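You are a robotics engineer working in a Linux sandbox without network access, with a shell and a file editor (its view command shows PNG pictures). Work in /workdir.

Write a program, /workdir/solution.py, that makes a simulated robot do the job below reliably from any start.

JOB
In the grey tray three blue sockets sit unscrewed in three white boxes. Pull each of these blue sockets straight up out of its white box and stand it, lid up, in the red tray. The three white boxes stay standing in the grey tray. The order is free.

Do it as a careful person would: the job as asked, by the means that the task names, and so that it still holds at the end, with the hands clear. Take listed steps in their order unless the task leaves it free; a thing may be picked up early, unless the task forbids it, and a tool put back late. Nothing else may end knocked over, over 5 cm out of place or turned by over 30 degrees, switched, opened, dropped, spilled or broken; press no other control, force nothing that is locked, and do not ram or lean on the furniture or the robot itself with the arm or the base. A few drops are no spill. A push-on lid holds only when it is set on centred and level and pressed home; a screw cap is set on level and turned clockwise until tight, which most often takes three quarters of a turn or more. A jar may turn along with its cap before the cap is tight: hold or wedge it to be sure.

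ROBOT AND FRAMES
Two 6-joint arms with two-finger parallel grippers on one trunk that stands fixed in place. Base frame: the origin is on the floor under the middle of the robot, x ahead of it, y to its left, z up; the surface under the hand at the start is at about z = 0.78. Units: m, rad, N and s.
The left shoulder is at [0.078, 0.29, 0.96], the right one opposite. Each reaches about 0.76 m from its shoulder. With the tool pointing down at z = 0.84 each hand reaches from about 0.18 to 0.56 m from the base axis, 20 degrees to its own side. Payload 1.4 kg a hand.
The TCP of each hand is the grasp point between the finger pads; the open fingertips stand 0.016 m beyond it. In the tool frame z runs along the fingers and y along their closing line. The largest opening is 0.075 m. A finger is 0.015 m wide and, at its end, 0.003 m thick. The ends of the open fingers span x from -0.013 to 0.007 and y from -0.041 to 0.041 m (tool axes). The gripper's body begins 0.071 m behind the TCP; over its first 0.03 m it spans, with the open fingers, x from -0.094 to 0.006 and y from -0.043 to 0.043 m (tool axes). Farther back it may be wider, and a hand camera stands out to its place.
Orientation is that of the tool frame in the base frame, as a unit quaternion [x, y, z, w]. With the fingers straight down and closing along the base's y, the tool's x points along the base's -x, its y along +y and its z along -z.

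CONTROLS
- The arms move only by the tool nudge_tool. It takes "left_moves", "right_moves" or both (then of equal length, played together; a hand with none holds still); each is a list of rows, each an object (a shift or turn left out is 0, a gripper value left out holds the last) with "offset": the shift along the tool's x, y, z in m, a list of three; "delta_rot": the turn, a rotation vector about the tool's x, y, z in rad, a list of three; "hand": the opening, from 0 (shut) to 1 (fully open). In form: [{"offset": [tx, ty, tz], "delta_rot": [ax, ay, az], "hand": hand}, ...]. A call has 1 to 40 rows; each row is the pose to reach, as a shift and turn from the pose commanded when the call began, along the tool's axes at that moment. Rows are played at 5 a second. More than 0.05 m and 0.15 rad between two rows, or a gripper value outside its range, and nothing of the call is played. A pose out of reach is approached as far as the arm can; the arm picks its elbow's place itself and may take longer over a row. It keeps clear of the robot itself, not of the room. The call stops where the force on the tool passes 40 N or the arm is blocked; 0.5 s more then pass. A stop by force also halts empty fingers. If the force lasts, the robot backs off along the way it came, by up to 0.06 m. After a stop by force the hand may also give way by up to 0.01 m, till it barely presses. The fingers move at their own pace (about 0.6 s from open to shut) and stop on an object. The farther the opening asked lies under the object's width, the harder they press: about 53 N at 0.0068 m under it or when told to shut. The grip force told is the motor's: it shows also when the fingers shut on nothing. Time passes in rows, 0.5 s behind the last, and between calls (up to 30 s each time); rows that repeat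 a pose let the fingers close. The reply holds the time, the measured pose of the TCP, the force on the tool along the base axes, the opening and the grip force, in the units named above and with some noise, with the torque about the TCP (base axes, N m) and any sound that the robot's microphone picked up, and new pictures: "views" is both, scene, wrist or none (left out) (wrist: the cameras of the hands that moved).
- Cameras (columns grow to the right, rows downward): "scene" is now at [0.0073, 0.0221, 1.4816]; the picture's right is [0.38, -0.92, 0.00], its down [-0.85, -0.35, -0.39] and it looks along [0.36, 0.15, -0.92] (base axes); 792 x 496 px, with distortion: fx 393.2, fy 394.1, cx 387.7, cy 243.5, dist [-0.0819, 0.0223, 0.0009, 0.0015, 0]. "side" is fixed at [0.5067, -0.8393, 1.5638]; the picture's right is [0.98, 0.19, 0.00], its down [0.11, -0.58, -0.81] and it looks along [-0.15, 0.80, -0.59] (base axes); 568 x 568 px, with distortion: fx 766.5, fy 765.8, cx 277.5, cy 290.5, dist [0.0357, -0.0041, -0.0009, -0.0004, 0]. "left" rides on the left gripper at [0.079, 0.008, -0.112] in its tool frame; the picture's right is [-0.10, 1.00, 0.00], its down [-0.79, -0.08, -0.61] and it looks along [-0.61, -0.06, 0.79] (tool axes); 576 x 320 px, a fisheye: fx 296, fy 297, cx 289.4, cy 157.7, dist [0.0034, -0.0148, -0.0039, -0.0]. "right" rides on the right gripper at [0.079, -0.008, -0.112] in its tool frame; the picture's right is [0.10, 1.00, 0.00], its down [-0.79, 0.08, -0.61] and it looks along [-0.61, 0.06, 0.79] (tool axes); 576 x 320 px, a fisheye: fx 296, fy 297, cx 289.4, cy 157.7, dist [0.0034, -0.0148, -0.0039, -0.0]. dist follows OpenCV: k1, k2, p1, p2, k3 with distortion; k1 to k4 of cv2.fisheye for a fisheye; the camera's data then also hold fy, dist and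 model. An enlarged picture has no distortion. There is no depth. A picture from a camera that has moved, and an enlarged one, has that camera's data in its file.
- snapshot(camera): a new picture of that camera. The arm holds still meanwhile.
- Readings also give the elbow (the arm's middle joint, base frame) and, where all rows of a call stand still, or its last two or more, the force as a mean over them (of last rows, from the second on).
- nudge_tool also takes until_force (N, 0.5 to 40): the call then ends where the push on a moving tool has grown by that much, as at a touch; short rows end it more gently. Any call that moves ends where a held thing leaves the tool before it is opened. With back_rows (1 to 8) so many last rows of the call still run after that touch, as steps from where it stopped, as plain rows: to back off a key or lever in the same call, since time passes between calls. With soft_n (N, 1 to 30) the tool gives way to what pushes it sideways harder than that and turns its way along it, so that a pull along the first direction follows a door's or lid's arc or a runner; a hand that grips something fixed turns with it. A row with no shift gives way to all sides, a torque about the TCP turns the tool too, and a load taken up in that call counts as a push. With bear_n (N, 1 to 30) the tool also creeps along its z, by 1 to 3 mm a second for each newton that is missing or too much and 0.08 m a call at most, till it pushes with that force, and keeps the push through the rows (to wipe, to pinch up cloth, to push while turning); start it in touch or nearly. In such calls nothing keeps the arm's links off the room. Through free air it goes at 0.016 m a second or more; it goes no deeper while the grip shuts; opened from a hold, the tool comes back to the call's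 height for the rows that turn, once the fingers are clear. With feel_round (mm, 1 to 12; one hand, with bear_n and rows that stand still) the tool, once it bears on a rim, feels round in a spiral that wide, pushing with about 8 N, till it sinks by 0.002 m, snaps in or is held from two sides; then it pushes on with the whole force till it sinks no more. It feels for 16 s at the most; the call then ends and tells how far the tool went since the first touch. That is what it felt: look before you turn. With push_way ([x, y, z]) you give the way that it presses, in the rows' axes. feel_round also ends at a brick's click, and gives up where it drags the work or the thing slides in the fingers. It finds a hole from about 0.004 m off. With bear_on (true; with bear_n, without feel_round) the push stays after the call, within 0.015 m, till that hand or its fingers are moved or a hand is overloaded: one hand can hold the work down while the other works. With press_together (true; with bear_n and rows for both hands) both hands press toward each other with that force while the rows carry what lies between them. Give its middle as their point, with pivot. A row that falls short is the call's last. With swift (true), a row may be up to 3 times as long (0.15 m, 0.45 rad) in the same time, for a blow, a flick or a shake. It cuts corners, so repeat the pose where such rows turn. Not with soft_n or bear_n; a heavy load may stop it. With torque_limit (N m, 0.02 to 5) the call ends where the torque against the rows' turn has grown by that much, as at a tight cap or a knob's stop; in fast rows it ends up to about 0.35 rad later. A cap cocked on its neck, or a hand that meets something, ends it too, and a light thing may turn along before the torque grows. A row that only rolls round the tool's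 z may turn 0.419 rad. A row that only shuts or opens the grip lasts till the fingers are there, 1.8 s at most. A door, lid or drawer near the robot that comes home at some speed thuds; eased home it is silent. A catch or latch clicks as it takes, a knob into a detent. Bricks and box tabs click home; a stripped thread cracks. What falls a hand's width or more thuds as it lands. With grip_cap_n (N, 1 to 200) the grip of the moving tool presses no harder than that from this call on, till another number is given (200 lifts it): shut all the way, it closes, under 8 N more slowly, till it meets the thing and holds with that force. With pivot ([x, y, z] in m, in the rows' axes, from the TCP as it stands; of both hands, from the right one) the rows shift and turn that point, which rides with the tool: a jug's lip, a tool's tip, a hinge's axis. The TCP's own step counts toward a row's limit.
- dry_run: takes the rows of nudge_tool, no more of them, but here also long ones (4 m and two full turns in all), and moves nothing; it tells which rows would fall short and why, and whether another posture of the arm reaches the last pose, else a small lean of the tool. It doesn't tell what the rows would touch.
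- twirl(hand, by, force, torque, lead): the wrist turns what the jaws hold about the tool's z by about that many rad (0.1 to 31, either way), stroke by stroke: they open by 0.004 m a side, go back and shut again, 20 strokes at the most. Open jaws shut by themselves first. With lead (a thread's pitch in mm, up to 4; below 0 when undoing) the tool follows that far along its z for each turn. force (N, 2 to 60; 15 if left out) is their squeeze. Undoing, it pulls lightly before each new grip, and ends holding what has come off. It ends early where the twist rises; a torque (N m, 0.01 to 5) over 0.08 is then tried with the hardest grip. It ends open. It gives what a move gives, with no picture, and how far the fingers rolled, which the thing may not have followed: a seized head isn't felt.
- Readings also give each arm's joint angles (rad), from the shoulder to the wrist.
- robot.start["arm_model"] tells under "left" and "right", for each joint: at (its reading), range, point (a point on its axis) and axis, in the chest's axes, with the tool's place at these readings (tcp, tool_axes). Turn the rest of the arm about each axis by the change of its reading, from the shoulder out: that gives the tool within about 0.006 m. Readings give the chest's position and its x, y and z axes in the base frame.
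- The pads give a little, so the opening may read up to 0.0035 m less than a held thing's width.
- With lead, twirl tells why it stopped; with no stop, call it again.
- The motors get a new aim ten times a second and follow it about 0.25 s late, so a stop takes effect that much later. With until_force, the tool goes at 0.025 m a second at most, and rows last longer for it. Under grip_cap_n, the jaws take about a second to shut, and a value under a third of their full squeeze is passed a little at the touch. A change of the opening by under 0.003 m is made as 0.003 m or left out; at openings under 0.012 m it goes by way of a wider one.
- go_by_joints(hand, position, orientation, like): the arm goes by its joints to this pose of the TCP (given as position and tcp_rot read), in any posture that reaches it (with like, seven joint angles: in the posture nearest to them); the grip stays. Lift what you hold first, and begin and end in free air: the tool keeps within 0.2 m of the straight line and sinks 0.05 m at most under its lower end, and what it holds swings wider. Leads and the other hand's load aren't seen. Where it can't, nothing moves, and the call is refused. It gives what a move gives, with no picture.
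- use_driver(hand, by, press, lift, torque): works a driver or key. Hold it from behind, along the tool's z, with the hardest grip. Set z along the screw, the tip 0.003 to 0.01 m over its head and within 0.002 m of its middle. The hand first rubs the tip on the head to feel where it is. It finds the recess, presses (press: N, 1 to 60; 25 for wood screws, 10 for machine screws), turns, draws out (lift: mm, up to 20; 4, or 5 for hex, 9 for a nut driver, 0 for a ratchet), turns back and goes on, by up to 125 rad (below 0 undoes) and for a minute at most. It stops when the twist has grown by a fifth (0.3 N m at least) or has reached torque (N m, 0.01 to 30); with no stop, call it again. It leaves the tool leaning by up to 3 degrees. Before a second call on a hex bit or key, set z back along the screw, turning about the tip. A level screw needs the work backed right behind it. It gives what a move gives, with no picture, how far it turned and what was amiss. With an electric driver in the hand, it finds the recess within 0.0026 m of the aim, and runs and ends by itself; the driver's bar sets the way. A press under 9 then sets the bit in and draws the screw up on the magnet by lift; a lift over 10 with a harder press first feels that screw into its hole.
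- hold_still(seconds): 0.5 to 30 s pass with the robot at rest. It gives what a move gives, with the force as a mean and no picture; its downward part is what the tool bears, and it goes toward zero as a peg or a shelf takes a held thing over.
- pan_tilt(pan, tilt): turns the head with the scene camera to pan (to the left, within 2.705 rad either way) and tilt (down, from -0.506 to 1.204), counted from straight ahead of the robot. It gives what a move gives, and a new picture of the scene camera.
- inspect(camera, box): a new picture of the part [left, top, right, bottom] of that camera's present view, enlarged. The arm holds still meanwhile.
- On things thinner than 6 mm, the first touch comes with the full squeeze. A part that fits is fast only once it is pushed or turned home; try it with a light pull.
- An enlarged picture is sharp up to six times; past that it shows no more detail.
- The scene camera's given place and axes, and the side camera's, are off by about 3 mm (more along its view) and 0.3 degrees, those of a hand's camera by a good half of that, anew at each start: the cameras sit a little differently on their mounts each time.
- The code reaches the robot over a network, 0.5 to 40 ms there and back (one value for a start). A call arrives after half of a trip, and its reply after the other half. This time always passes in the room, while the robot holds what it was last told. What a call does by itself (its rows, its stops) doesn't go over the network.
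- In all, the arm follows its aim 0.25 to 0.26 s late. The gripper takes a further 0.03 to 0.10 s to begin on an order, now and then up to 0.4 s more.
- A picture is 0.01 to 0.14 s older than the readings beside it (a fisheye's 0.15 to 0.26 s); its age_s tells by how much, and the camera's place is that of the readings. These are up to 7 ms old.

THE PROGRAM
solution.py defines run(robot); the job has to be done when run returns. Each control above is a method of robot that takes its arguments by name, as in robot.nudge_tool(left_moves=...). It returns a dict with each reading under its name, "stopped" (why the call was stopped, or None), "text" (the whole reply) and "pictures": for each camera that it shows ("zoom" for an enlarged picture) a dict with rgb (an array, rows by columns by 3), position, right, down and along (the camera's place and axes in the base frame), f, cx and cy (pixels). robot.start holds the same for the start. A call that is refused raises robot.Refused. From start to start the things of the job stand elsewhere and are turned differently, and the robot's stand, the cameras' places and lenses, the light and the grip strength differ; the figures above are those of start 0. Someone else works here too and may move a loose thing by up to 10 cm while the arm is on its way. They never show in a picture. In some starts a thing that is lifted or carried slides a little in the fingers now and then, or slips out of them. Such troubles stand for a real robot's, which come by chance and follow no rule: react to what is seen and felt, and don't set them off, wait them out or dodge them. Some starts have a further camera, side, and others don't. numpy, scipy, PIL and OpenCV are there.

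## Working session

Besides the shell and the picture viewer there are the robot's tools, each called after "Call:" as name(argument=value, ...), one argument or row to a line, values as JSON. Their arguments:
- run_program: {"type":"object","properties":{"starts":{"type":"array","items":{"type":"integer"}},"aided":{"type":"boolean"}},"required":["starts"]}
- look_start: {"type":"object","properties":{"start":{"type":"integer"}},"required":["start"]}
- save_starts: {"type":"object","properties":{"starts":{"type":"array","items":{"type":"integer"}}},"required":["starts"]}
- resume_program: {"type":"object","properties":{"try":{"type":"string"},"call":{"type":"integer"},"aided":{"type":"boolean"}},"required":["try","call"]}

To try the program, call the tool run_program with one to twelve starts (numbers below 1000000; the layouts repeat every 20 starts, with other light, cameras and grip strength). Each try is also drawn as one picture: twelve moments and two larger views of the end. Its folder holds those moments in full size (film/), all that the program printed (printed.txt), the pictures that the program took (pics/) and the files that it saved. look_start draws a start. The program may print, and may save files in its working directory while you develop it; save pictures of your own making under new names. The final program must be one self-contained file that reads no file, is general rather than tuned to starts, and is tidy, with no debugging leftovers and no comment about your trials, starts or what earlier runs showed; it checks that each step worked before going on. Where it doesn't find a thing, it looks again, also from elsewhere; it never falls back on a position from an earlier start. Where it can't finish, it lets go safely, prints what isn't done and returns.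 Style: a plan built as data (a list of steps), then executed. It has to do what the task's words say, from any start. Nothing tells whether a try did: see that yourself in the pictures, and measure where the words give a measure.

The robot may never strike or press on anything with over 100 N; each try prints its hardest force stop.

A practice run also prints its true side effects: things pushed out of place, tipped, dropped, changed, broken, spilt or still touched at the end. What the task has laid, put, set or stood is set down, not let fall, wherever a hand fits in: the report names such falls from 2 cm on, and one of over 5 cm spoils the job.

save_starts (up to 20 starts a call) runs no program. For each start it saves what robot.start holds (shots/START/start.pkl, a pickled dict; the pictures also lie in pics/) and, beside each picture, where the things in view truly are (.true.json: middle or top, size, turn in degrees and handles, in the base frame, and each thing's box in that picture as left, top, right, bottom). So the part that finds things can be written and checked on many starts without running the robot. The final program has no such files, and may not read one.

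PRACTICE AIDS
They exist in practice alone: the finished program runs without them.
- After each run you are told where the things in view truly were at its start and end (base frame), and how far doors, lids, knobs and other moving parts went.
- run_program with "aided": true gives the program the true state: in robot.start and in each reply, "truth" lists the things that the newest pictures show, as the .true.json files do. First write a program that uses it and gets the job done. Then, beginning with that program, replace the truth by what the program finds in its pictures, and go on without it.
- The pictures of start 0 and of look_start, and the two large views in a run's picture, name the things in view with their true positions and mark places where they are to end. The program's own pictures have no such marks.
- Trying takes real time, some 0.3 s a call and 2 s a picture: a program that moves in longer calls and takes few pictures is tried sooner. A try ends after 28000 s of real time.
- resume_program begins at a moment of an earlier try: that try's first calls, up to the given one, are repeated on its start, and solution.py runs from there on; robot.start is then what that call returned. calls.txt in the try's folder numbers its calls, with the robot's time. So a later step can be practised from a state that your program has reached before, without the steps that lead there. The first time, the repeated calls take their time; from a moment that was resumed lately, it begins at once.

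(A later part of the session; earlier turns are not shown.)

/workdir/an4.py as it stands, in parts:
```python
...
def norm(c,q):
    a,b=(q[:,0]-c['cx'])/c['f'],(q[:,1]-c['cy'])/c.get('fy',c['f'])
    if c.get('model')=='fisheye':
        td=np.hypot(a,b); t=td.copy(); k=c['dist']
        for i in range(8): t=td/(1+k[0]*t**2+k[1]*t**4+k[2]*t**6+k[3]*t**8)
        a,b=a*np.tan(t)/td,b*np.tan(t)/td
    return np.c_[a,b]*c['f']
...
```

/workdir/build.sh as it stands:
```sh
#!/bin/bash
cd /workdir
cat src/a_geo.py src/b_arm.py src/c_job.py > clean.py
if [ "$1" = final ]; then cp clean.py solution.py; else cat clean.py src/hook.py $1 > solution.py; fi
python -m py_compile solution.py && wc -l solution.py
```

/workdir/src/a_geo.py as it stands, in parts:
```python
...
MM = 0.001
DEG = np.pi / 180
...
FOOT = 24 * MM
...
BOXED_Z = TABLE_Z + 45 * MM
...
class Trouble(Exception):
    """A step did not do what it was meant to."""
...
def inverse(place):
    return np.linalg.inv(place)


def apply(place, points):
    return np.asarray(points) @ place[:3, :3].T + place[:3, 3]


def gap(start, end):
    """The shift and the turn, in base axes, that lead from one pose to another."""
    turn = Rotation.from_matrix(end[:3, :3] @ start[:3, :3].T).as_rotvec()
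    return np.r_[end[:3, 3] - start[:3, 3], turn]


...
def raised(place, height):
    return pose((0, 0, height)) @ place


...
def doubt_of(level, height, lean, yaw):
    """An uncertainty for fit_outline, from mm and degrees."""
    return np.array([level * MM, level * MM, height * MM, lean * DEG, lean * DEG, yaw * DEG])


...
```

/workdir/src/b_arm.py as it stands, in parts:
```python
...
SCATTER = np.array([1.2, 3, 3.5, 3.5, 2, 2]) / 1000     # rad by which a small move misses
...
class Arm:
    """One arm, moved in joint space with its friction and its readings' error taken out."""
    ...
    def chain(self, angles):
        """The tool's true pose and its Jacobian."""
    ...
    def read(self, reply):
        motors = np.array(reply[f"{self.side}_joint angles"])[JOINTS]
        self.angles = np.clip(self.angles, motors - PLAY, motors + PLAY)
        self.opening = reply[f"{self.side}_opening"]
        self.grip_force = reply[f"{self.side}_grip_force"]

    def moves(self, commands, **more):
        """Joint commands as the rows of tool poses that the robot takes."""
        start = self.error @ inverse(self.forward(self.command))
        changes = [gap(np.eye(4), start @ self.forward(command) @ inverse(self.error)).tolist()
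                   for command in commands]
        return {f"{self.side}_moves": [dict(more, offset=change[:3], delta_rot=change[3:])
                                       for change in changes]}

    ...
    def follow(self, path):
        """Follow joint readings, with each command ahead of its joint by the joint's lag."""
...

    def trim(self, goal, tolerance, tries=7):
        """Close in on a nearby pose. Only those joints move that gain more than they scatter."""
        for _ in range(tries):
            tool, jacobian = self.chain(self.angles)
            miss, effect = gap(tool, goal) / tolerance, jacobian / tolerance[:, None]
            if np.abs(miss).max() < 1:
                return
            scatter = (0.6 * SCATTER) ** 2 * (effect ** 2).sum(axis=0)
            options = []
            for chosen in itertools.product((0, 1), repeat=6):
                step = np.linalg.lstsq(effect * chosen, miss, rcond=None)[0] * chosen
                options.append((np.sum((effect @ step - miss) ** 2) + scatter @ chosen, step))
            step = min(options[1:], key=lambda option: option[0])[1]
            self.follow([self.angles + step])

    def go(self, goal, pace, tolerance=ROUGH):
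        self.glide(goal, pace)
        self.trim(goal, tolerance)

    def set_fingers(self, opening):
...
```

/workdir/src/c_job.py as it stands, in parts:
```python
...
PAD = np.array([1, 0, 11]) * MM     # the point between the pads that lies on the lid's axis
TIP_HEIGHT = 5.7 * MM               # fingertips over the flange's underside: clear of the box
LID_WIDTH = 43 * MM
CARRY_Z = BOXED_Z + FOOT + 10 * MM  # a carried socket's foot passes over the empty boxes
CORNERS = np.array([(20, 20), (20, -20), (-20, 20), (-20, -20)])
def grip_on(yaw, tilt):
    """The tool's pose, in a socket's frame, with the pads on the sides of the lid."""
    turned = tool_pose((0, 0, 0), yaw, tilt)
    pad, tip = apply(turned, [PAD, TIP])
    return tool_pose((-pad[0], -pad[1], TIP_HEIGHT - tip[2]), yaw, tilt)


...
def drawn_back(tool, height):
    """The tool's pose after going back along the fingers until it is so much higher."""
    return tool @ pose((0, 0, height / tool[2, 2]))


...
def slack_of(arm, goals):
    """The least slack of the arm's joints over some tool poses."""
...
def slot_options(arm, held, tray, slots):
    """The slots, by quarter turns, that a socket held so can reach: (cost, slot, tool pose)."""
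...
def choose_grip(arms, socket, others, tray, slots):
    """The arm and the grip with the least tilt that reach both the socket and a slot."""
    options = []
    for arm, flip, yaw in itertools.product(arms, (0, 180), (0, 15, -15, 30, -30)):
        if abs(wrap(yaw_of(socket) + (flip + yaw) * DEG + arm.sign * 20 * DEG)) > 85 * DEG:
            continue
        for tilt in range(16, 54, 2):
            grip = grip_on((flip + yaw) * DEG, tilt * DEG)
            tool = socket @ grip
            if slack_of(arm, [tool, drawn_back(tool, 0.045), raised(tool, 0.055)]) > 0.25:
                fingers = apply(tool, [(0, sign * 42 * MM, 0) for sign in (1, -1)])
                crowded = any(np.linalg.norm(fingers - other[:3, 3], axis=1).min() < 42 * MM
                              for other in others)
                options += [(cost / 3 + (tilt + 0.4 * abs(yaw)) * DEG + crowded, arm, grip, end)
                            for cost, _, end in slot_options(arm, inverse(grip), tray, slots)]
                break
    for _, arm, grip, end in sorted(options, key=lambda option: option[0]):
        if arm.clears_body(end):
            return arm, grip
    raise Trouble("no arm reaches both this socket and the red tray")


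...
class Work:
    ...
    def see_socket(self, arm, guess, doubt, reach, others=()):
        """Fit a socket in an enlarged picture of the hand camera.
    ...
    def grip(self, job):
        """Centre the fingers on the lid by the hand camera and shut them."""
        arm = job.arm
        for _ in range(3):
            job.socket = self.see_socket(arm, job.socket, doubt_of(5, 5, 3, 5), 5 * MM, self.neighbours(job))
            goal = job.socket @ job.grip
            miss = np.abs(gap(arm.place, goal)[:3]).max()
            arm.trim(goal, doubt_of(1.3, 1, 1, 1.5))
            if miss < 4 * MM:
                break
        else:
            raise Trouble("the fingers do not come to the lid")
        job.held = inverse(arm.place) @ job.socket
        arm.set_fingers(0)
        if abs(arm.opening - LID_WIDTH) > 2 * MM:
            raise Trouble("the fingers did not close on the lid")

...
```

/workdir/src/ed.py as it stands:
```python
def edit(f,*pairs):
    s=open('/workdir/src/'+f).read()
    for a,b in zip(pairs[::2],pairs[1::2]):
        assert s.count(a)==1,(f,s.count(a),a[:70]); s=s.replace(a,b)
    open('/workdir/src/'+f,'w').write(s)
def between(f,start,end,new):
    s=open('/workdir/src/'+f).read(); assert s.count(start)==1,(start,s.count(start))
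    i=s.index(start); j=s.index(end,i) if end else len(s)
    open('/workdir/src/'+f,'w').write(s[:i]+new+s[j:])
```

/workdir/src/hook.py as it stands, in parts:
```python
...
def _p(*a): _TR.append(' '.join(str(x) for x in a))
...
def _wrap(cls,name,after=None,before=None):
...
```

View /workdir/d/m1.png

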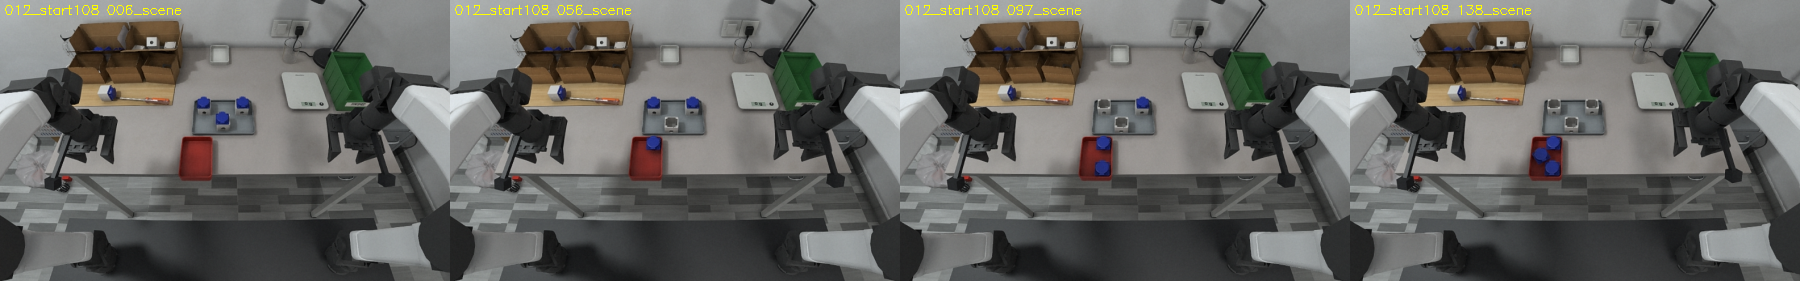

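```bash
cd /workdir/src && python - <<'E'
from ed import *
between('b_arm.py','    def trim(','    def go(','''    def trim(self, goal, tolerance, tries=7):
        """Close in on a nearby pose, and tell whether that worked.

        Only those joints move that gain more than they scatter.
        """
        for left in range(tries, -1, -1):
            tool, jacobian = self.chain(self.angles)
            miss, effect = gap(tool, goal) / tolerance, jacobian / tolerance[:, None]
            if np.abs(miss).max() < 1 or not left:
                return np.abs(miss).max() < 1
            scatter = (0.6 * SCATTER) ** 2 * (effect ** 2).sum(axis=0)
            options = []
            for chosen in itertools.product((0, 1), repeat=6):
                step = np.linalg.lstsq(effect * chosen, miss, rcond=None)[0] * chosen
                options.append((np.sum((effect @ step - miss) ** 2) + scatter @ chosen, step))
            step = min(options[1:], key=lambda option: option[0])[1]
            self.follow([self.angles + step])

''')
edit('c_job.py',
'TIP_HEIGHT = 5.7 * MM               # fingertips over the flange\'s underside: clear of the box',
'TIP_HEIGHT = 6.6 * MM               # fingertips over the flange\'s underside: clear of its top',
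'CARRY_Z = BOXED_Z + FOOT + 10 * MM','CARRY_Z = BOXED_Z + FOOT + 17 * MM',
'''        for _ in range(3):
            job.socket = self.see_socket(arm, job.socket''','''        for _ in range(4):
            job.socket = self.see_socket(arm, job.socket''',
'''            arm.trim(goal, doubt_of(1.3, 1, 1, 1.5))
            if miss < 4 * MM:''','''            if arm.trim(goal, doubt_of(1.3, 1.1, 1, 1.5)) and miss < 4 * MM:''',
'''    """The arm and the grip with the least tilt that reach both the socket and a slot."""''',
'''    """The arm and the grip that reach both the socket and a slot with ease and little tilt."""''',
'''        for tilt in range(16, 54, 2):
            grip = grip_on((flip + yaw) * DEG, tilt * DEG)
            tool = socket @ grip
            if slack_of(arm, [tool, drawn_back(tool, 0.045), raised(tool, 0.055)]) > 0.25:
                fingers = apply(tool, [(0, sign * 42 * MM, 0) for sign in (1, -1)])
                crowded = any(np.linalg.norm(fingers - other[:3, 3], axis=1).min() < 42 * MM
                              for other in others)
                options += [(cost / 3 + (tilt + 0.4 * abs(yaw)) * DEG + crowded, arm, grip, end)
                            for cost, _, end in slot_options(arm, inverse(grip), tray, slots)]
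                break
''','''        for tilt in range(16, 54, 3):
            grip = grip_on((flip + yaw) * DEG, tilt * DEG)
            tool = socket @ grip
            slack = slack_of(arm, [tool, drawn_back(tool, 0.045), raised(tool, 0.055)])
            if slack > 0.2:
                fingers = apply(tool, [(0, sign * 42 * MM, 0) for sign in (1, -1)])
                crowded = any(np.linalg.norm(fingers - other[:3, 3], axis=1).min() < 42 * MM
                              for other in others)
                effort = (tilt + 0.4 * abs(yaw)) * DEG + crowded - min(slack, 0.4)
                options += [(effort + cost / 3, arm, grip, end)
                            for cost, _, end in slot_options(arm, inverse(grip), tray, slots)]
            if slack > 0.4:
                break
''')
E
cat > x2.py <<'E'

# ---- injected troubles (development only)
import random
_rnd=random.Random(int(1e4*abs(0)))
_state=dict(step='',n=0,done=False)
def _seed(robot): return int(sum(abs(v) for v in robot.start['pictures']['scene']['position'])*1e6)%9973
_send=Arm.send
def send(s,commands,**more):
    if not _state['done'] and _state['n']==_state['job'] and _state['step']==_state['when'] and len(commands)>5 and s.holding:
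        _state['done']=True
        mv=s.moves(commands); rows=mv[s.side+'_moves']; k=int(_state['share']*len(rows))
        for i,r in enumerate(rows):
            if i>=k: r['hand']=0.68 if i<k+3 else 0
        rows=rows[:k+3]
        _p('INJECT drop',_state,k); r=s.robot.nudge_tool(**{s.side+'_moves':rows}); s.read(r); s.command=commands[len(rows)-1]
        _send(s,[s.command]*4,hand=0)
        raise Trouble('injected slip')
    return _send(s,commands,**more)
Arm.send=send
for _n in('approach','pull','carry','lower','stand'):
    _wrap(Work,_n,before=lambda s,job,_n=_n:_state.update(step=_n,n=_state['n']+(_n=='approach')))
_run0=_run
def _run(robot):
    _rnd.seed(_seed(robot))
    _state.update(job=_rnd.choice([1,1,2,3]),when=_rnd.choice(['pull','carry','carry','carry','lower']),share=_rnd.uniform(0.15,0.8))
    _run0(robot)
E
cd .. && ./build.sh src/x2.py
```

```text
1240 solution.py
```

Call:
run_program(
  starts=[120,121,122,123,124,125,126,127],
)

```text
start 120: the program ran to its end; ended at 234 s after 154 calls; force stops 0; side effects: none; picture: runs/013_start120/film.png
truly, at the start (base frame, m): lidded socket middle [0.489, 0.044, 0.819], turned -90.0 degrees; red reject tray top [0.345, 0.067, 0.783], turned 93.0 degrees; lidded socket middle [0.566, -0.037, 0.819], turned -90.0 degrees; lidded socket middle [0.566, 0.117, 0.819], turned -90.0 degrees; red reject tray middle [0.345, 0.067, 0.795], turned 93.0 degrees; socket lid middle [0.487, 0.044, 0.836], turned to -0.0 degrees (shut 0.0, open 115.0); socket lid middle [0.564, 0.117, 0.836], turned to -0.0 degrees (shut 0.0, open 115.0); socket box middle [0.488, 0.04, 0.804], turned -90.0 degrees; socket box middle [0.565, 0.115, 0.804], turned -90.0 degrees; grey parts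 tray middle [0.53, 0.04, 0.787], turned -90.0 degrees; cross-head screwdriver middle [0.62, 0.384, 0.792], turned -96.0 degrees; socket lid middle [0.564, -0.037, 0.836], turned to -0.0 degrees (shut 0.0, open 115.0); socket box middle [0.565, -0.035, 0.804], turned -90.0 degrees; gasket carton front flap middle [0.728, 0.323, 0.858], turned to 8.0 degrees (shut -90.0, open 8.0); gasket carton right flap middle [0.765, 0.251, 0.855], turned to 0.0 degrees (shut -90.0, open 0.0)
truly, at the end (base frame, m): lidded socket middle [0.369, 0.018, 0.801], turned -88.0 degrees; red reject tray top [0.343, 0.067, 0.783], turned 92.0 degrees; lidded socket middle [0.367, 0.116, 0.801], turned -89.0 degrees; lidded socket middle [0.327, 0.067, 0.801], turned -120.0 degrees; socket lid middle [0.364, 0.116, 0.818], turned to -0.0 degrees (shut 0.0, open 115.0); socket lid middle [0.325, 0.068, 0.818], turned to -0.0 degrees (shut 0.0, open 115.0); red reject tray middle [0.343, 0.067, 0.795], turned 92.0 degrees; socket lid middle [0.367, 0.018, 0.818], turned to -0.0 degrees (shut 0.0, open 115.0); parts scale tare button middle [0.589, -0.37, 0.799], slid to -0.0 (shut 0.0, open 0.002); cross-head screwdriver middle [0.62, 0.384, 0.792], turned -96.0 degrees; socket box middle [0.488, 0.041, 0.804], turned -90.0 degrees; socket box middle [0.565, 0.115, 0.804], turned -90.0 degrees; grey parts tray middle [0.53, 0.04, 0.787], turned -90.0 degrees; parts scale middle [0.675, -0.315, 0.789], turned -90.0 degrees; socket box middle [0.565, -0.036, 0.804], turned -90.0 degrees
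truly, parts that move: socket lid turns from 0 (shut) to 115 (open) degrees: -0 at the start, -0 to -0 on the way, -0 at the end; socket lid turns from 0 (shut) to 115 (open) degrees: -0 at the start, -0 to -0 on the way, -0 at the end; socket lid turns from 0 (shut) to 115 (open) degrees: -0 at the start, -0 to -0 on the way, -0 at the end; gasket carton front flap turns from -90 (shut) to 8 (open) degrees: 8 at the start, 8 to 8 on the way, 8 at the end; gasket carton right flap turns from -90 (shut) to 0 (open) degrees: 0 at the start, 0 to 0 on the way, 0 at the end; socket lid turns from 0 (shut) to 115 (open) degrees: -0 at the start, -0 to -0 on the way, -0 at the end; parts scale tare button slides from 0 (shut) to 2 (open) mm: -0 at the start, -0 to -0 on the way, -0 at the end; socket lid turns from 0 (shut) to 115 (open) degrees: -0 at the start, -0 to -0 on the way, -0 at the end
Looking again: injected slip.
Looking again: something is no longer where the survey showed it.
Done: the 3 sockets stand in the red tray.

start 121: the program ran to its end; ended at 288 s after 180 calls; force stops 0; side effects: socket tipped; reject tray was pushed out of place; socket was dropped, not set down; lidded socket was let fall 6 cm into its place; picture: runs/013_start121/film.png
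truly, at the start (base frame, m): lidded socket middle [0.489, 0.094, 0.819], turned -90.0 degrees; red reject tray top [0.355, 0.173, 0.783], turned 100.0 degrees; lidded socket middle [0.566, 0.013, 0.819], turned -90.0 degrees; lidded socket middle [0.566, 0.167, 0.819], turned -90.0 degrees; red reject tray middle [0.355, 0.173, 0.795], turned 100.0 degrees; socket lid middle [0.487, 0.094, 0.836], turned to -0.0 degrees (shut 0.0, open 115.0); socket box middle [0.488, 0.09, 0.804], turned -90.0 degrees; socket lid middle [0.564, 0.167, 0.836], turned to -0.0 degrees (shut 0.0, open 115.0); socket box middle [0.565, 0.165, 0.804], turned -90.0 degrees; grey parts tray middle [0.53, 0.09, 0.787], turned -90.0 degrees; socket lid middle [0.564, 0.013, 0.836], turned to -0.0 degrees (shut 0.0, open 115.0); socket box middle [0.565, 0.015, 0.804], turned -90.0 degrees; cross-head screwdriver middle [0.62, 0.434, 0.792], turned -96.0 degrees; parts scale tare button middle [0.589, -0.32, 0.799], slid to -0.0 (shut 0.0, open 0.002)
truly, at the end (base frame, m): lidded socket middle [0.434, 0.112, 0.804], turned -68.0 degrees; red reject tray top [0.41, 0.119, 0.783], turned 88.0 degrees; lidded socket middle [0.445, 0.163, 0.803], turned -85.0 degrees; lidded socket middle [0.43, 0.067, 0.803], turned -93.0 degrees; socket lid middle [0.442, 0.163, 0.819], turned to -0.0 degrees (shut 0.0, open 115.0); parts scale tare button middle [0.589, -0.32, 0.799], slid to -0.0 (shut 0.0, open 0.002); socket lid middle [0.426, 0.126, 0.81], turned to -0.0 degrees (shut 0.0, open 115.0); cross-head screwdriver middle [0.62, 0.434, 0.792], turned -96.0 degrees; red reject tray middle [0.41, 0.119, 0.795], turned 88.0 degrees; socket lid middle [0.651, 0.562, 0.805], turned to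 -0.0 degrees (shut 0.0, open 115.0); socket lid middle [0.427, 0.066, 0.819], turned to -0.0 degrees (shut 0.0, open 115.0); gasket middle [0.65, 0.574, 0.805], turned -99.0 degrees; lidded socket middle [0.649, 0.579, 0.805], turned -105.0 degrees; socket with one screw standing middle [0.65, 0.595, 0.805], turned -100.0 degrees; bin for finished sockets middle [0.68, -0.455, 0.842], turned -90.0 degrees; socket box middle [0.588, 0.159, 0.804], turned -93.0 degrees
truly, parts that move: socket lid turns from 0 (shut) to 115 (open) degrees: -0 at the start, -0 to -0 on the way, -0 at the end; socket lid turns from 0 (shut) to 115 (open) degrees: -0 at the start, -0 to -0 on the way, -0 at the end; socket lid turns from 0 (shut) to 115 (open) degrees: -0 at the start, -0 to -0 on the way, -0 at the end; parts scale tare button slides from 0 (shut) to 2 (open) mm: -0 at the start, -0 to -0 on the way, -0 at the end; gasket carton right flap turns from -90 (shut) to 0 (open) degrees: 0 at the start, 0 to 0 on the way, 0 at the end; gasket carton front flap turns from -90 (shut) to 8 (open) degrees: 8 at the start, 8 to 8 on the way, 8 at the end; socket lid turns from 0 (shut) to 115 (open) degrees: -0 at the start, -0 to -0 on the way, -0 at the end; socket lid turns from 0 (shut) to 115 (open) degrees: -0 at the start, -0 to -0 on the way, -0 at the end
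Looking again: injected slip.
Looking again: row 2 steps farther than a row can; nothing moved.
Looking again: the hand camera does not show the socket where it should be.
Not done: 1 of the 3 sockets do not stand in the red tray.

start 122: the program ran to its end; ended at 383 s after 248 calls; force stops 0; side effects: socket tipped; picture: runs/013_start122/film.png
truly, at the start (base frame, m): lidded socket middle [0.439, 0.094, 0.819], turned -90.0 degrees; red reject tray top [0.318, 0.041, 0.783], turned 93.0 degrees; lidded socket middle [0.516, 0.013, 0.819], turned -90.0 degrees; lidded socket middle [0.516, 0.167, 0.819], turned -90.0 degrees; socket lid middle [0.437, 0.094, 0.836], turned to -0.0 degrees (shut 0.0, open 115.0); socket lid middle [0.514, 0.167, 0.836], turned to -0.0 degrees (shut 0.0, open 115.0); socket box middle [0.438, 0.09, 0.804], turned -90.0 degrees; red reject tray middle [0.318, 0.041, 0.795], turned 93.0 degrees; socket box middle [0.515, 0.165, 0.804], turned -90.0 degrees; grey parts tray middle [0.48, 0.09, 0.787], turned -90.0 degrees; socket lid middle [0.514, 0.013, 0.836], turned to -0.0 degrees (shut 0.0, open 115.0); socket box middle [0.515, 0.015, 0.804], turned -90.0 degrees; cross-head screwdriver middle [0.57, 0.434, 0.792], turned -96.0 degrees; gasket carton front flap middle [0.678, 0.373, 0.858], turned to 8.0 degrees (shut -90.0, open 8.0); gasket carton right flap middle [0.715, 0.301, 0.855], turned to 0.0 degrees (shut -90.0, open 0.0); parts scale tare button middle [0.539, -0.32, 0.799], slid to -0.0 (shut 0.0, open 0.002)
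truly, at the end (base frame, m): lidded socket middle [0.346, -0.009, 0.801], turned -87.0 degrees; red reject tray top [0.318, 0.041, 0.783], turned 93.0 degrees; lidded socket middle [0.338, 0.09, 0.801], turned -87.0 degrees; lidded socket middle [0.456, 0.184, 0.807], turned 78.0 degrees; socket lid middle [0.453, 0.189, 0.791], turned to -0.0 degrees (shut 0.0, open 115.0); socket lid middle [0.336, 0.09, 0.818], turned to -0.0 degrees (shut 0.0, open 115.0); parts scale tare button middle [0.539, -0.32, 0.799], slid to -0.0 (shut 0.0, open 0.002); socket box middle [0.515, 0.165, 0.804], turned -90.0 degrees; socket box middle [0.438, 0.09, 0.804], turned -90.0 degrees; cross-head screwdriver middle [0.57, 0.434, 0.792], turned -96.0 degrees; red reject tray middle [0.318, 0.041, 0.795], turned 93.0 degrees; socket lid middle [0.344, -0.009, 0.818], turned to -0.0 degrees (shut 0.0, open 115.0); grey parts tray middle [0.48, 0.09, 0.787], turned -90.0 degrees; parts scale middle [0.625, -0.265, 0.789], turned -90.0 degrees; bin for finished sockets middle [0.63, -0.455, 0.842], turned -90.0 degrees; screw middle [0.581, 0.571, 0.824], turned 91.0 degrees
truly, parts that move: socket lid turns from 0 (shut) to 115 (open) degrees: -0 at the start, -0 to -0 on the way, -0 at the end; socket lid turns from 0 (shut) to 115 (open) degrees: -0 at the start, -0 to -0 on the way, -0 at the end; socket lid turns from 0 (shut) to 115 (open) degrees: -0 at the start, -0 to -0 on the way, -0 at the end; gasket carton front flap turns from -90 (shut) to 8 (open) degrees: 8 at the start, 8 to 8 on the way, 8 at the end; gasket carton right flap turns from -90 (shut) to 0 (open) degrees: 0 at the start, 0 to 0 on the way, 0 at the end; parts scale tare button slides from 0 (shut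) to 2 (open) mm: -0 at the start, -0 to -0 on the way, -0 at the end; socket lid turns from 0 (shut) to 115 (open) degrees: -0 at the start, -0 to -0 on the way, -0 at the end; socket lid turns from 0 (shut) to 115 (open) degrees: -0 at the start, -0 to -0 on the way, -0 at the end
Looking again: injected slip.
Looking again: the fingers did not close on the lid.
Looking again: the fingers did not close on the lid.
Looking again: the fingers did not close on the lid.
Looking again: the fingers did not close on the lid.
Looking again: the fingers did not close on the lid.
Looking again: the fingers did not close on the lid.
Looking again: the fingers did not close on the lid.
Looking again: the fingers did not close on the lid.
Looking again: the fingers did not close on the lid.
Not done: 1 of the 3 sockets do not stand in the red tray.

start 123: the program ran to its end; ended at 199 s after 113 calls; force stops 0; side effects: socket tipped; lidded socket was let fall 4 cm into its place; picture: runs/013_start123/film.png
truly, at the start (base frame, m): lidded socket middle [0.439, -0.006, 0.819], turned -90.0 degrees; red reject tray top [0.303, -0.047, 0.783], turned -73.0 degrees; lidded socket middle [0.516, -0.087, 0.819], turned -90.0 degrees; lidded socket middle [0.516, 0.067, 0.819], turned -90.0 degrees; socket lid middle [0.437, -0.006, 0.836], turned to -0.0 degrees (shut 0.0, open 115.0); socket box middle [0.438, -0.01, 0.804], turned -90.0 degrees; socket lid middle [0.514, 0.067, 0.836], turned to -0.0 degrees (shut 0.0, open 115.0); red reject tray middle [0.303, -0.047, 0.795], turned -73.0 degrees; socket box middle [0.515, 0.065, 0.804], turned -90.0 degrees; grey parts tray middle [0.48, -0.01, 0.787], turned -90.0 degrees; socket lid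 middle [0.514, -0.087, 0.836], turned to -0.0 degrees (shut 0.0, open 115.0); socket box middle [0.515, -0.085, 0.804], turned -90.0 degrees; cross-head screwdriver middle [0.57, 0.334, 0.792], turned -96.0 degrees; gasket carton front flap middle [0.678, 0.273, 0.858], turned to 8.0 degrees (shut -90.0, open 8.0); parts scale tare button middle [0.539, -0.42, 0.799], slid to -0.0 (shut 0.0, open 0.002); gasket carton right flap middle [0.715, 0.201, 0.855], turned to 0.0 degrees (shut -90.0, open 0.0)
truly, at the end (base frame, m): lidded socket middle [0.34, -0.087, 0.801], turned -72.0 degrees; red reject tray top [0.303, -0.047, 0.783], turned -72.0 degrees; lidded socket middle [0.307, 0.006, 0.801], turned -67.0 degrees; lidded socket middle [0.374, 0.092, 0.8], turned 21.0 degrees; socket lid middle [0.369, 0.106, 0.809], turned to -0.0 degrees (shut 0.0, open 115.0); socket lid middle [0.338, -0.088, 0.818], turned to -0.0 degrees (shut 0.0, open 115.0); parts scale tare button middle [0.539, -0.42, 0.799], slid to -0.0 (shut 0.0, open 0.002); cross-head screwdriver middle [0.57, 0.334, 0.792], turned -96.0 degrees; red reject tray middle [0.303, -0.047, 0.795], turned -72.0 degrees; socket lid middle [0.305, 0.006, 0.818], turned to -0.0 degrees (shut 0.0, open 115.0); screw middle [0.581, 0.471, 0.824], turned 91.0 degrees; socket box middle [0.515, -0.085, 0.804], turned -90.0 degrees; screw middle [0.581, 0.474, 0.786], turned -96.0 degrees; socket lid middle [0.601, 0.462, 0.805], turned to -0.0 degrees (shut 0.0, open 115.0); socket box middle [0.515, 0.065, 0.804], turned -90.0 degrees; gasket middle [0.6, 0.474, 0.805], turned -99.0 degrees
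truly, parts that move: socket lid turns from 0 (shut) to 115 (open) degrees: -0 at the start, -0 to -0 on the way, -0 at the end; socket lid turns from 0 (shut) to 115 (open) degrees: -0 at the start, -0 to -0 on the way, -0 at the end; socket lid turns from 0 (shut) to 115 (open) degrees: -0 at the start, -0 to -0 on the way, -0 at the end; gasket carton front flap turns from -90 (shut) to 8 (open) degrees: 8 at the start, 8 to 8 on the way, 8 at the end; parts scale tare button slides from 0 (shut) to 2 (open) mm: -0 at the start, -0 to -0 on the way, -0 at the end; gasket carton right flap turns from -90 (shut) to 0 (open) degrees: 0 at the start, 0 to 0 on the way, 0 at the end; socket lid turns from 0 (shut) to 115 (open) degrees: -0 at the start, -0 to -0 on the way, -0 at the end; socket lid turns from 0 (shut) to 115 (open) degrees: -0 at the start, -0 to -0 on the way, -0 at the end
Looking again: injected slip.
Looking again: no arm reaches both this socket and the red tray.
Looking again: no arm reaches both this socket and the red tray.
Looking again: no arm reaches both this socket and the red tray.
Looking again: no arm reaches both this socket and the red tray.
Looking again: no arm reaches both this socket and the red tray.
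Looking again: no arm reaches both this socket and the red tray.
Looking again: no arm reaches both this socket and the red tray.
Looking again: no arm reaches both this socket and the red tray.
Looking again: no arm reaches both this socket and the red tray.
Not done: 1 of the 3 sockets do not stand in the red tray.

start 124: the program ran to its end; ended at 358 s after 231 calls; force stops 0; side effects: socket tipped; picture: runs/013_start124/film.png
truly, at the start (base frame, m): lidded socket middle [0.439, 0.044, 0.819], turned -90.0 degrees; red reject tray top [0.297, 0.11, 0.783], turned -83.0 degrees; lidded socket middle [0.516, -0.037, 0.819], turned -90.0 degrees; lidded socket middle [0.516, 0.117, 0.819], turned -90.0 degrees; red reject tray middle [0.297, 0.11, 0.795], turned -83.0 degrees; socket lid middle [0.437, 0.044, 0.836], turned to -0.0 degrees (shut 0.0, open 115.0); socket lid middle [0.514, 0.117, 0.836], turned to -0.0 degrees (shut 0.0, open 115.0); socket box middle [0.438, 0.04, 0.804], turned -90.0 degrees; socket box middle [0.515, 0.115, 0.804], turned -90.0 degrees; socket lid middle [0.514, -0.037, 0.836], turned to -0.0 degrees (shut 0.0, open 115.0); grey parts tray middle [0.48, 0.04, 0.787], turned -90.0 degrees; socket box middle [0.515, -0.035, 0.804], turned -90.0 degrees; cross-head screwdriver middle [0.57, 0.384, 0.792], turned -96.0 degrees; gasket carton front flap middle [0.678, 0.323, 0.858], turned to 8.0 degrees (shut -90.0, open 8.0); gasket carton right flap middle [0.715, 0.251, 0.855], turned to 0.0 degrees (shut -90.0, open 0.0); socket lid middle [0.601, 0.512, 0.805], turned to -0.0 degrees (shut 0.0, open 115.0)
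truly, at the end (base frame, m): lidded socket middle [0.323, 0.063, 0.801], turned -82.0 degrees; red reject tray top [0.29, 0.107, 0.783], turned -82.0 degrees; lidded socket middle [0.311, 0.161, 0.801], turned -82.0 degrees; lidded socket middle [0.377, 0.11, 0.805], turned -56.0 degrees; socket lid middle [0.308, 0.16, 0.818], turned to -0.0 degrees (shut 0.0, open 115.0); red reject tray middle [0.29, 0.107, 0.795], turned -82.0 degrees; socket lid middle [0.383, 0.113, 0.789], turned to -0.0 degrees (shut 0.0, open 115.0); socket lid middle [0.321, 0.063, 0.818], turned to -0.0 degrees (shut 0.0, open 115.0); parts scale tare button middle [0.539, -0.37, 0.799], slid to -0.0 (shut 0.0, open 0.002); cross-head screwdriver middle [0.57, 0.384, 0.792], turned -96.0 degrees; socket box middle [0.52, 0.114, 0.804], turned -91.0 degrees; socket box middle [0.442, 0.043, 0.804], turned -91.0 degrees; parts scale middle [0.625, -0.315, 0.789], turned -90.0 degrees; grey parts tray middle [0.487, 0.039, 0.787], turned -92.0 degrees; socket lid middle [0.601, 0.512, 0.805], turned to -0.0 degrees (shut 0.0, open 115.0); gasket carton front flap middle [0.678, 0.323, 0.858], turned to 8.0 degrees (shut -90.0, open 8.0)
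truly, parts that move: socket lid turns from 0 (shut) to 115 (open) degrees: -0 at the start, -0 to -0 on the way, -0 at the end; socket lid turns from 0 (shut) to 115 (open) degrees: -0 at the start, -0 to -0 on the way, -0 at the end; socket lid turns from 0 (shut) to 115 (open) degrees: -0 at the start, -0 to -0 on the way, -0 at the end; gasket carton front flap turns from -90 (shut) to 8 (open) degrees: 8 at the start, 8 to 8 on the way, 8 at the end; gasket carton right flap turns from -90 (shut) to 0 (open) degrees: 0 at the start, 0 to 0 on the way, 0 at the end; socket lid turns from 0 (shut) to 115 (open) degrees: -0 at the start, -0 to -0 on the way, -0 at the end; parts scale tare button slides from 0 (shut) to 2 (open) mm: -0 at the start, -0 to -0 on the way, -0 at the end; socket lid turns from 0 (shut) to 115 (open) degrees: -0 at the start, -0 to -0 on the way, -0 at the end
Looking again: injected slip.
Looking again: the fingers did not close on the lid.
Looking again: the fingers did not close on the lid.
Looking again: the right arm stopped short: out of reach.
Looking again: the fingers did not close on the lid.
Looking again: the hand camera does not show the socket where it should be.
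Looking again: the hand camera does not show the socket where it should be.
Looking again: the hand camera does not show the socket where it should be.
Looking again: the hand camera does not show the socket where it should be.
Looking again: the hand camera does not show the socket where it should be.
Not done: 1 of the 3 sockets do not stand in the red tray.

start 125: the program ran to its end; ended at 395 s after 232 calls; force stops 0; side effects: socket tipped; socket was dropped, not set down; lidded socket was let fall 5 cm into its place; picture: runs/013_start125/film.png
truly, at the start (base frame, m): lidded socket middle [0.539, 0.094, 0.819], turned -90.0 degrees; red reject tray top [0.382, -0.023, 0.783], turned 86.0 degrees; lidded socket middle [0.616, 0.013, 0.819], turned -90.0 degrees; lidded socket middle [0.616, 0.167, 0.819], turned -90.0 degrees; red reject tray middle [0.382, -0.023, 0.795], turned 86.0 degrees; socket lid middle [0.537, 0.094, 0.836], turned to -0.0 degrees (shut 0.0, open 115.0); socket box middle [0.538, 0.09, 0.804], turned -90.0 degrees; socket lid middle [0.614, 0.167, 0.836], turned to -0.0 degrees (shut 0.0, open 115.0); grey parts tray middle [0.58, 0.09, 0.787], turned -90.0 degrees; socket box middle [0.615, 0.165, 0.804], turned -90.0 degrees; socket lid middle [0.614, 0.013, 0.836], turned to -0.0 degrees (shut 0.0, open 115.0); socket box middle [0.615, 0.015, 0.804], turned -90.0 degrees
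truly, at the end (base frame, m): lidded socket middle [0.462, 0.057, 0.802], turned -52.0 degrees; red reject tray top [0.377, -0.023, 0.783], turned 89.0 degrees; lidded socket middle [0.4, 0.026, 0.801], turned -91.0 degrees; lidded socket middle [0.402, -0.074, 0.801], turned -91.0 degrees; socket lid middle [0.398, 0.026, 0.818], turned to -0.0 degrees (shut 0.0, open 115.0); socket lid middle [0.449, 0.047, 0.806], turned to -0.0 degrees (shut 0.0, open 115.0); socket box middle [0.538, 0.09, 0.804], turned -90.0 degrees; socket lid middle [0.4, -0.074, 0.818], turned to -0.0 degrees (shut 0.0, open 115.0); red reject tray middle [0.377, -0.023, 0.795], turned 89.0 degrees; socket box middle [0.615, 0.165, 0.804], turned -90.0 degrees; parts scale tare button middle [0.639, -0.32, 0.799], slid to -0.0 (shut 0.0, open 0.002); grey parts tray middle [0.58, 0.09, 0.787], turned -90.0 degrees; cross-head screwdriver middle [0.67, 0.434, 0.792], turned -96.0 degrees
truly, parts that move: socket lid turns from 0 (shut) to 115 (open) degrees: -0 at the start, -0 to -0 on the way, -0 at the end; socket lid turns from 0 (shut) to 115 (open) degrees: -0 at the start, -0 to -0 on the way, -0 at the end; socket lid turns from 0 (shut) to 115 (open) degrees: -0 at the start, -0 to -0 on the way, -0 at the end; parts scale tare button slides from 0 (shut) to 2 (open) mm: -0 at the start, -0 to -0 on the way, -0 at the end; gasket carton right flap turns from -90 (shut) to 0 (open) degrees: 0 at the start, 0 to 0 on the way, 0 at the end; gasket carton front flap turns from -90 (shut) to 8 (open) degrees: 8 at the start, 8 to 8 on the way, 8 at the end; socket lid turns from 0 (shut) to 115 (open) degrees: -0 at the start, -0 to -0 on the way, -0 at the end; socket lid turns from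 0 (shut) to 115 (open) degrees: -0 at the start, -0 to -0 on the way, -0 at the end
Looking again: injected slip.
Looking again: the hand camera does not show the socket where it should be.
Looking again: row 2 steps farther than a row can; nothing moved.
Looking again: the hand camera does not show the socket where it should be.
Looking again: the hand camera does not show the socket where it should be.
Looking again: the hand camera does not show the socket where it should be.
Looking again: the hand camera does not show the socket where it should be.
Looking again: the hand camera does not show the socket where it should be.
Looking again: the hand camera does not show the socket where it should be.
Looking again: the hand camera does not show the socket where it should be.
Not done: 1 of the 3 sockets do not stand in the red tray.

start 126: the program ran to its end; ended at 233 s after 154 calls; force stops 0; side effects: socket tipped; lidded socket was let fall 3 cm into its place; picture: runs/013_start126/film.png
truly, at the start (base frame, m): lidded socket middle [0.439, 0.044, 0.819], turned -90.0 degrees; red reject tray top [0.314, 0.116, 0.783], turned 86.0 degrees; lidded socket middle [0.516, -0.037, 0.819], turned -90.0 degrees; lidded socket middle [0.516, 0.117, 0.819], turned -90.0 degrees; socket lid middle [0.437, 0.044, 0.836], turned to -0.0 degrees (shut 0.0, open 115.0); red reject tray middle [0.314, 0.116, 0.795], turned 86.0 degrees; socket box middle [0.438, 0.04, 0.804], turned -90.0 degrees; socket lid middle [0.514, -0.037, 0.836], turned to -0.0 degrees (shut 0.0, open 115.0); grey parts tray middle [0.48, 0.04, 0.787], turned -90.0 degrees; socket box middle [0.515, -0.035, 0.804], turned -90.0 degrees; socket lid middle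 [0.514, 0.117, 0.836], turned to -0.0 degrees (shut 0.0, open 115.0); socket box middle [0.515, 0.115, 0.804], turned -90.0 degrees; cross-head screwdriver middle [0.57, 0.384, 0.792], turned -96.0 degrees; parts scale tare button middle [0.539, -0.37, 0.799], slid to -0.0 (shut 0.0, open 0.002); gasket carton front flap middle [0.678, 0.323, 0.858], turned to 8.0 degrees (shut -90.0, open 8.0)
truly, at the end (base frame, m): lidded socket middle [0.382, 0.058, 0.811], turned -91.0 degrees; red reject tray top [0.307, 0.118, 0.783], turned 83.0 degrees; lidded socket middle [0.337, 0.162, 0.801], turned -9.0 degrees; lidded socket middle [0.324, 0.065, 0.801], turned -94.0 degrees; socket lid middle [0.337, 0.16, 0.818], turned to -0.0 degrees (shut 0.0, open 115.0); parts scale tare button middle [0.539, -0.37, 0.799], slid to -0.0 (shut 0.0, open 0.002); cross-head screwdriver middle [0.57, 0.384, 0.792], turned -96.0 degrees; red reject tray middle [0.307, 0.118, 0.795], turned 83.0 degrees; screw middle [0.581, 0.521, 0.824], turned 91.0 degrees; socket lid middle [0.601, 0.512, 0.805], turned to -0.0 degrees (shut 0.0, open 115.0); socket lid middle [0.322, 0.065, 0.818], turned to -0.0 degrees (shut 0.0, open 115.0); gasket middle [0.6, 0.524, 0.805], turned -99.0 degrees; lidded socket middle [0.599, 0.529, 0.805], turned -105.0 degrees; socket with one screw standing middle [0.6, 0.545, 0.805], turned -100.0 degrees; bin for finished sockets middle [0.63, -0.505, 0.842], turned -90.0 degrees; parts scale middle [0.625, -0.315, 0.789], turned -90.0 degrees
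truly, parts that move: socket lid turns from 0 (shut) to 115 (open) degrees: -0 at the start, -0 to -0 on the way, -0 at the end; socket lid turns from 0 (shut) to 115 (open) degrees: -0 at the start, -0 to -0 on the way, -0 at the end; socket lid turns from 0 (shut) to 115 (open) degrees: -0 at the start, -0 to -0 on the way, -0 at the end; parts scale tare button slides from 0 (shut) to 2 (open) mm: -0 at the start, -0 to -0 on the way, -0 at the end; gasket carton front flap turns from -90 (shut) to 8 (open) degrees: 8 at the start, 8 to 8 on the way, 8 at the end; socket lid turns from 0 (shut) to 115 (open) degrees: -0 at the start, -0 to -0 on the way, -0 at the end; gasket carton right flap turns from -90 (shut) to 0 (open) degrees: 0 at the start, 0 to 0 on the way, 0 at the end; socket lid turns from 0 (shut) to 115 (open) degrees: -0 at the start, -0 to -0 on the way, -0 at the end
Looking again: injected slip.
Looking again: the hand camera does not show the socket where it should be.
Not done: 1 of the 3 sockets do not stand in the red tray.

start 127: the program ran to its end; ended at 340 s after 181 calls; force stops 0; side effects: socket tipped; lidded socket was let fall 3 cm into its place; picture: runs/013_start127/film.png
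truly, at the start (base frame, m): lidded socket middle [0.489, 0.044, 0.819], turned -90.0 degrees; red reject tray top [0.328, 0.024, 0.783], turned -88.0 degrees; lidded socket middle [0.566, -0.037, 0.819], turned -90.0 degrees; lidded socket middle [0.566, 0.117, 0.819], turned -90.0 degrees; red reject tray middle [0.328, 0.024, 0.795], turned -88.0 degrees; socket lid middle [0.487, 0.044, 0.836], turned to -0.0 degrees (shut 0.0, open 115.0); socket box middle [0.488, 0.04, 0.804], turned -90.0 degrees; socket lid middle [0.564, -0.037, 0.836], turned to -0.0 degrees (shut 0.0, open 115.0); socket lid middle [0.564, 0.117, 0.836], turned to -0.0 degrees (shut 0.0, open 115.0); grey parts tray middle [0.53, 0.04, 0.787], turned -90.0 degrees; socket box middle [0.565, -0.035, 0.804], turned -90.0 degrees; socket box middle [0.565, 0.115, 0.804], turned -90.0 degrees; cross-head screwdriver middle [0.62, 0.384, 0.792], turned -96.0 degrees
truly, at the end (base frame, m): lidded socket middle [0.416, 0.046, 0.802], turned -87.0 degrees; red reject tray top [0.326, 0.024, 0.783], turned -88.0 degrees; lidded socket middle [0.349, 0.073, 0.801], turned -88.0 degrees; lidded socket middle [0.351, -0.024, 0.801], turned -88.0 degrees; socket lid middle [0.347, 0.073, 0.818], turned to -0.0 degrees (shut 0.0, open 115.0); socket lid middle [0.4, 0.045, 0.806], turned to -0.0 degrees (shut 0.0, open 115.0); socket lid middle [0.349, -0.024, 0.818], turned to -0.0 degrees (shut 0.0, open 115.0); parts scale tare button middle [0.589, -0.37, 0.799], slid to -0.0 (shut 0.0, open 0.002); red reject tray middle [0.326, 0.024, 0.795], turned -88.0 degrees; cross-head screwdriver middle [0.62, 0.384, 0.792], turned -96.0 degrees; socket box middle [0.488, 0.04, 0.804], turned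 -90.0 degrees; socket box middle [0.565, 0.115, 0.804], turned -90.0 degrees; grey parts tray middle [0.53, 0.04, 0.787], turned -90.0 degrees; parts scale middle [0.675, -0.315, 0.789], turned -90.0 degrees; socket box middle [0.565, -0.035, 0.804], turned -90.0 degrees; socket lid middle [0.651, 0.512, 0.805], turned to -0.0 degrees (shut 0.0, open 115.0)
truly, parts that move: socket lid turns from 0 (shut) to 115 (open) degrees: -0 at the start, -0 to -0 on the way, -0 at the end; socket lid turns from 0 (shut) to 115 (open) degrees: -0 at the start, -0 to -0 on the way, -0 at the end; socket lid turns from 0 (shut) to 115 (open) degrees: -0 at the start, -0 to -0 on the way, -0 at the end; socket lid turns from 0 (shut) to 115 (open) degrees: -0 at the start, -0 to -0 on the way, -0 at the end; parts scale tare button slides from 0 (shut) to 2 (open) mm: -0 at the start, -0 to -0 on the way, -0 at the end; gasket carton right flap turns from -90 (shut) to 0 (open) degrees: 0 at the start, 0 to 0 on the way, 0 at the end; gasket carton front flap turns from -90 (shut) to 8 (open) degrees: 8 at the start, 8 to 8 on the way, 8 at the end; socket lid turns from 0 (shut) to 115 (open) degrees: -0 at the start, -0 to -0 on the way, -0 at the end
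Looking again: injected slip.
Looking again: the hand camera does not show the socket where it should be.
Looking again: the hand camera does not show the socket where it should be.
Looking again: something is no longer where the survey showed it.
Looking again: the hand camera does not show the socket where it should be.
Looking again: the hand camera does not show the socket where it should be.
Looking again: something is no longer where the survey showed it.
Looking again: something is no longer where the survey showed it.
Looking again: the hand camera does not show the socket where it should be.
Looking again: something is no longer where the survey showed it.
Not done: 1 of the 3 sockets do not stand in the red tray.
```

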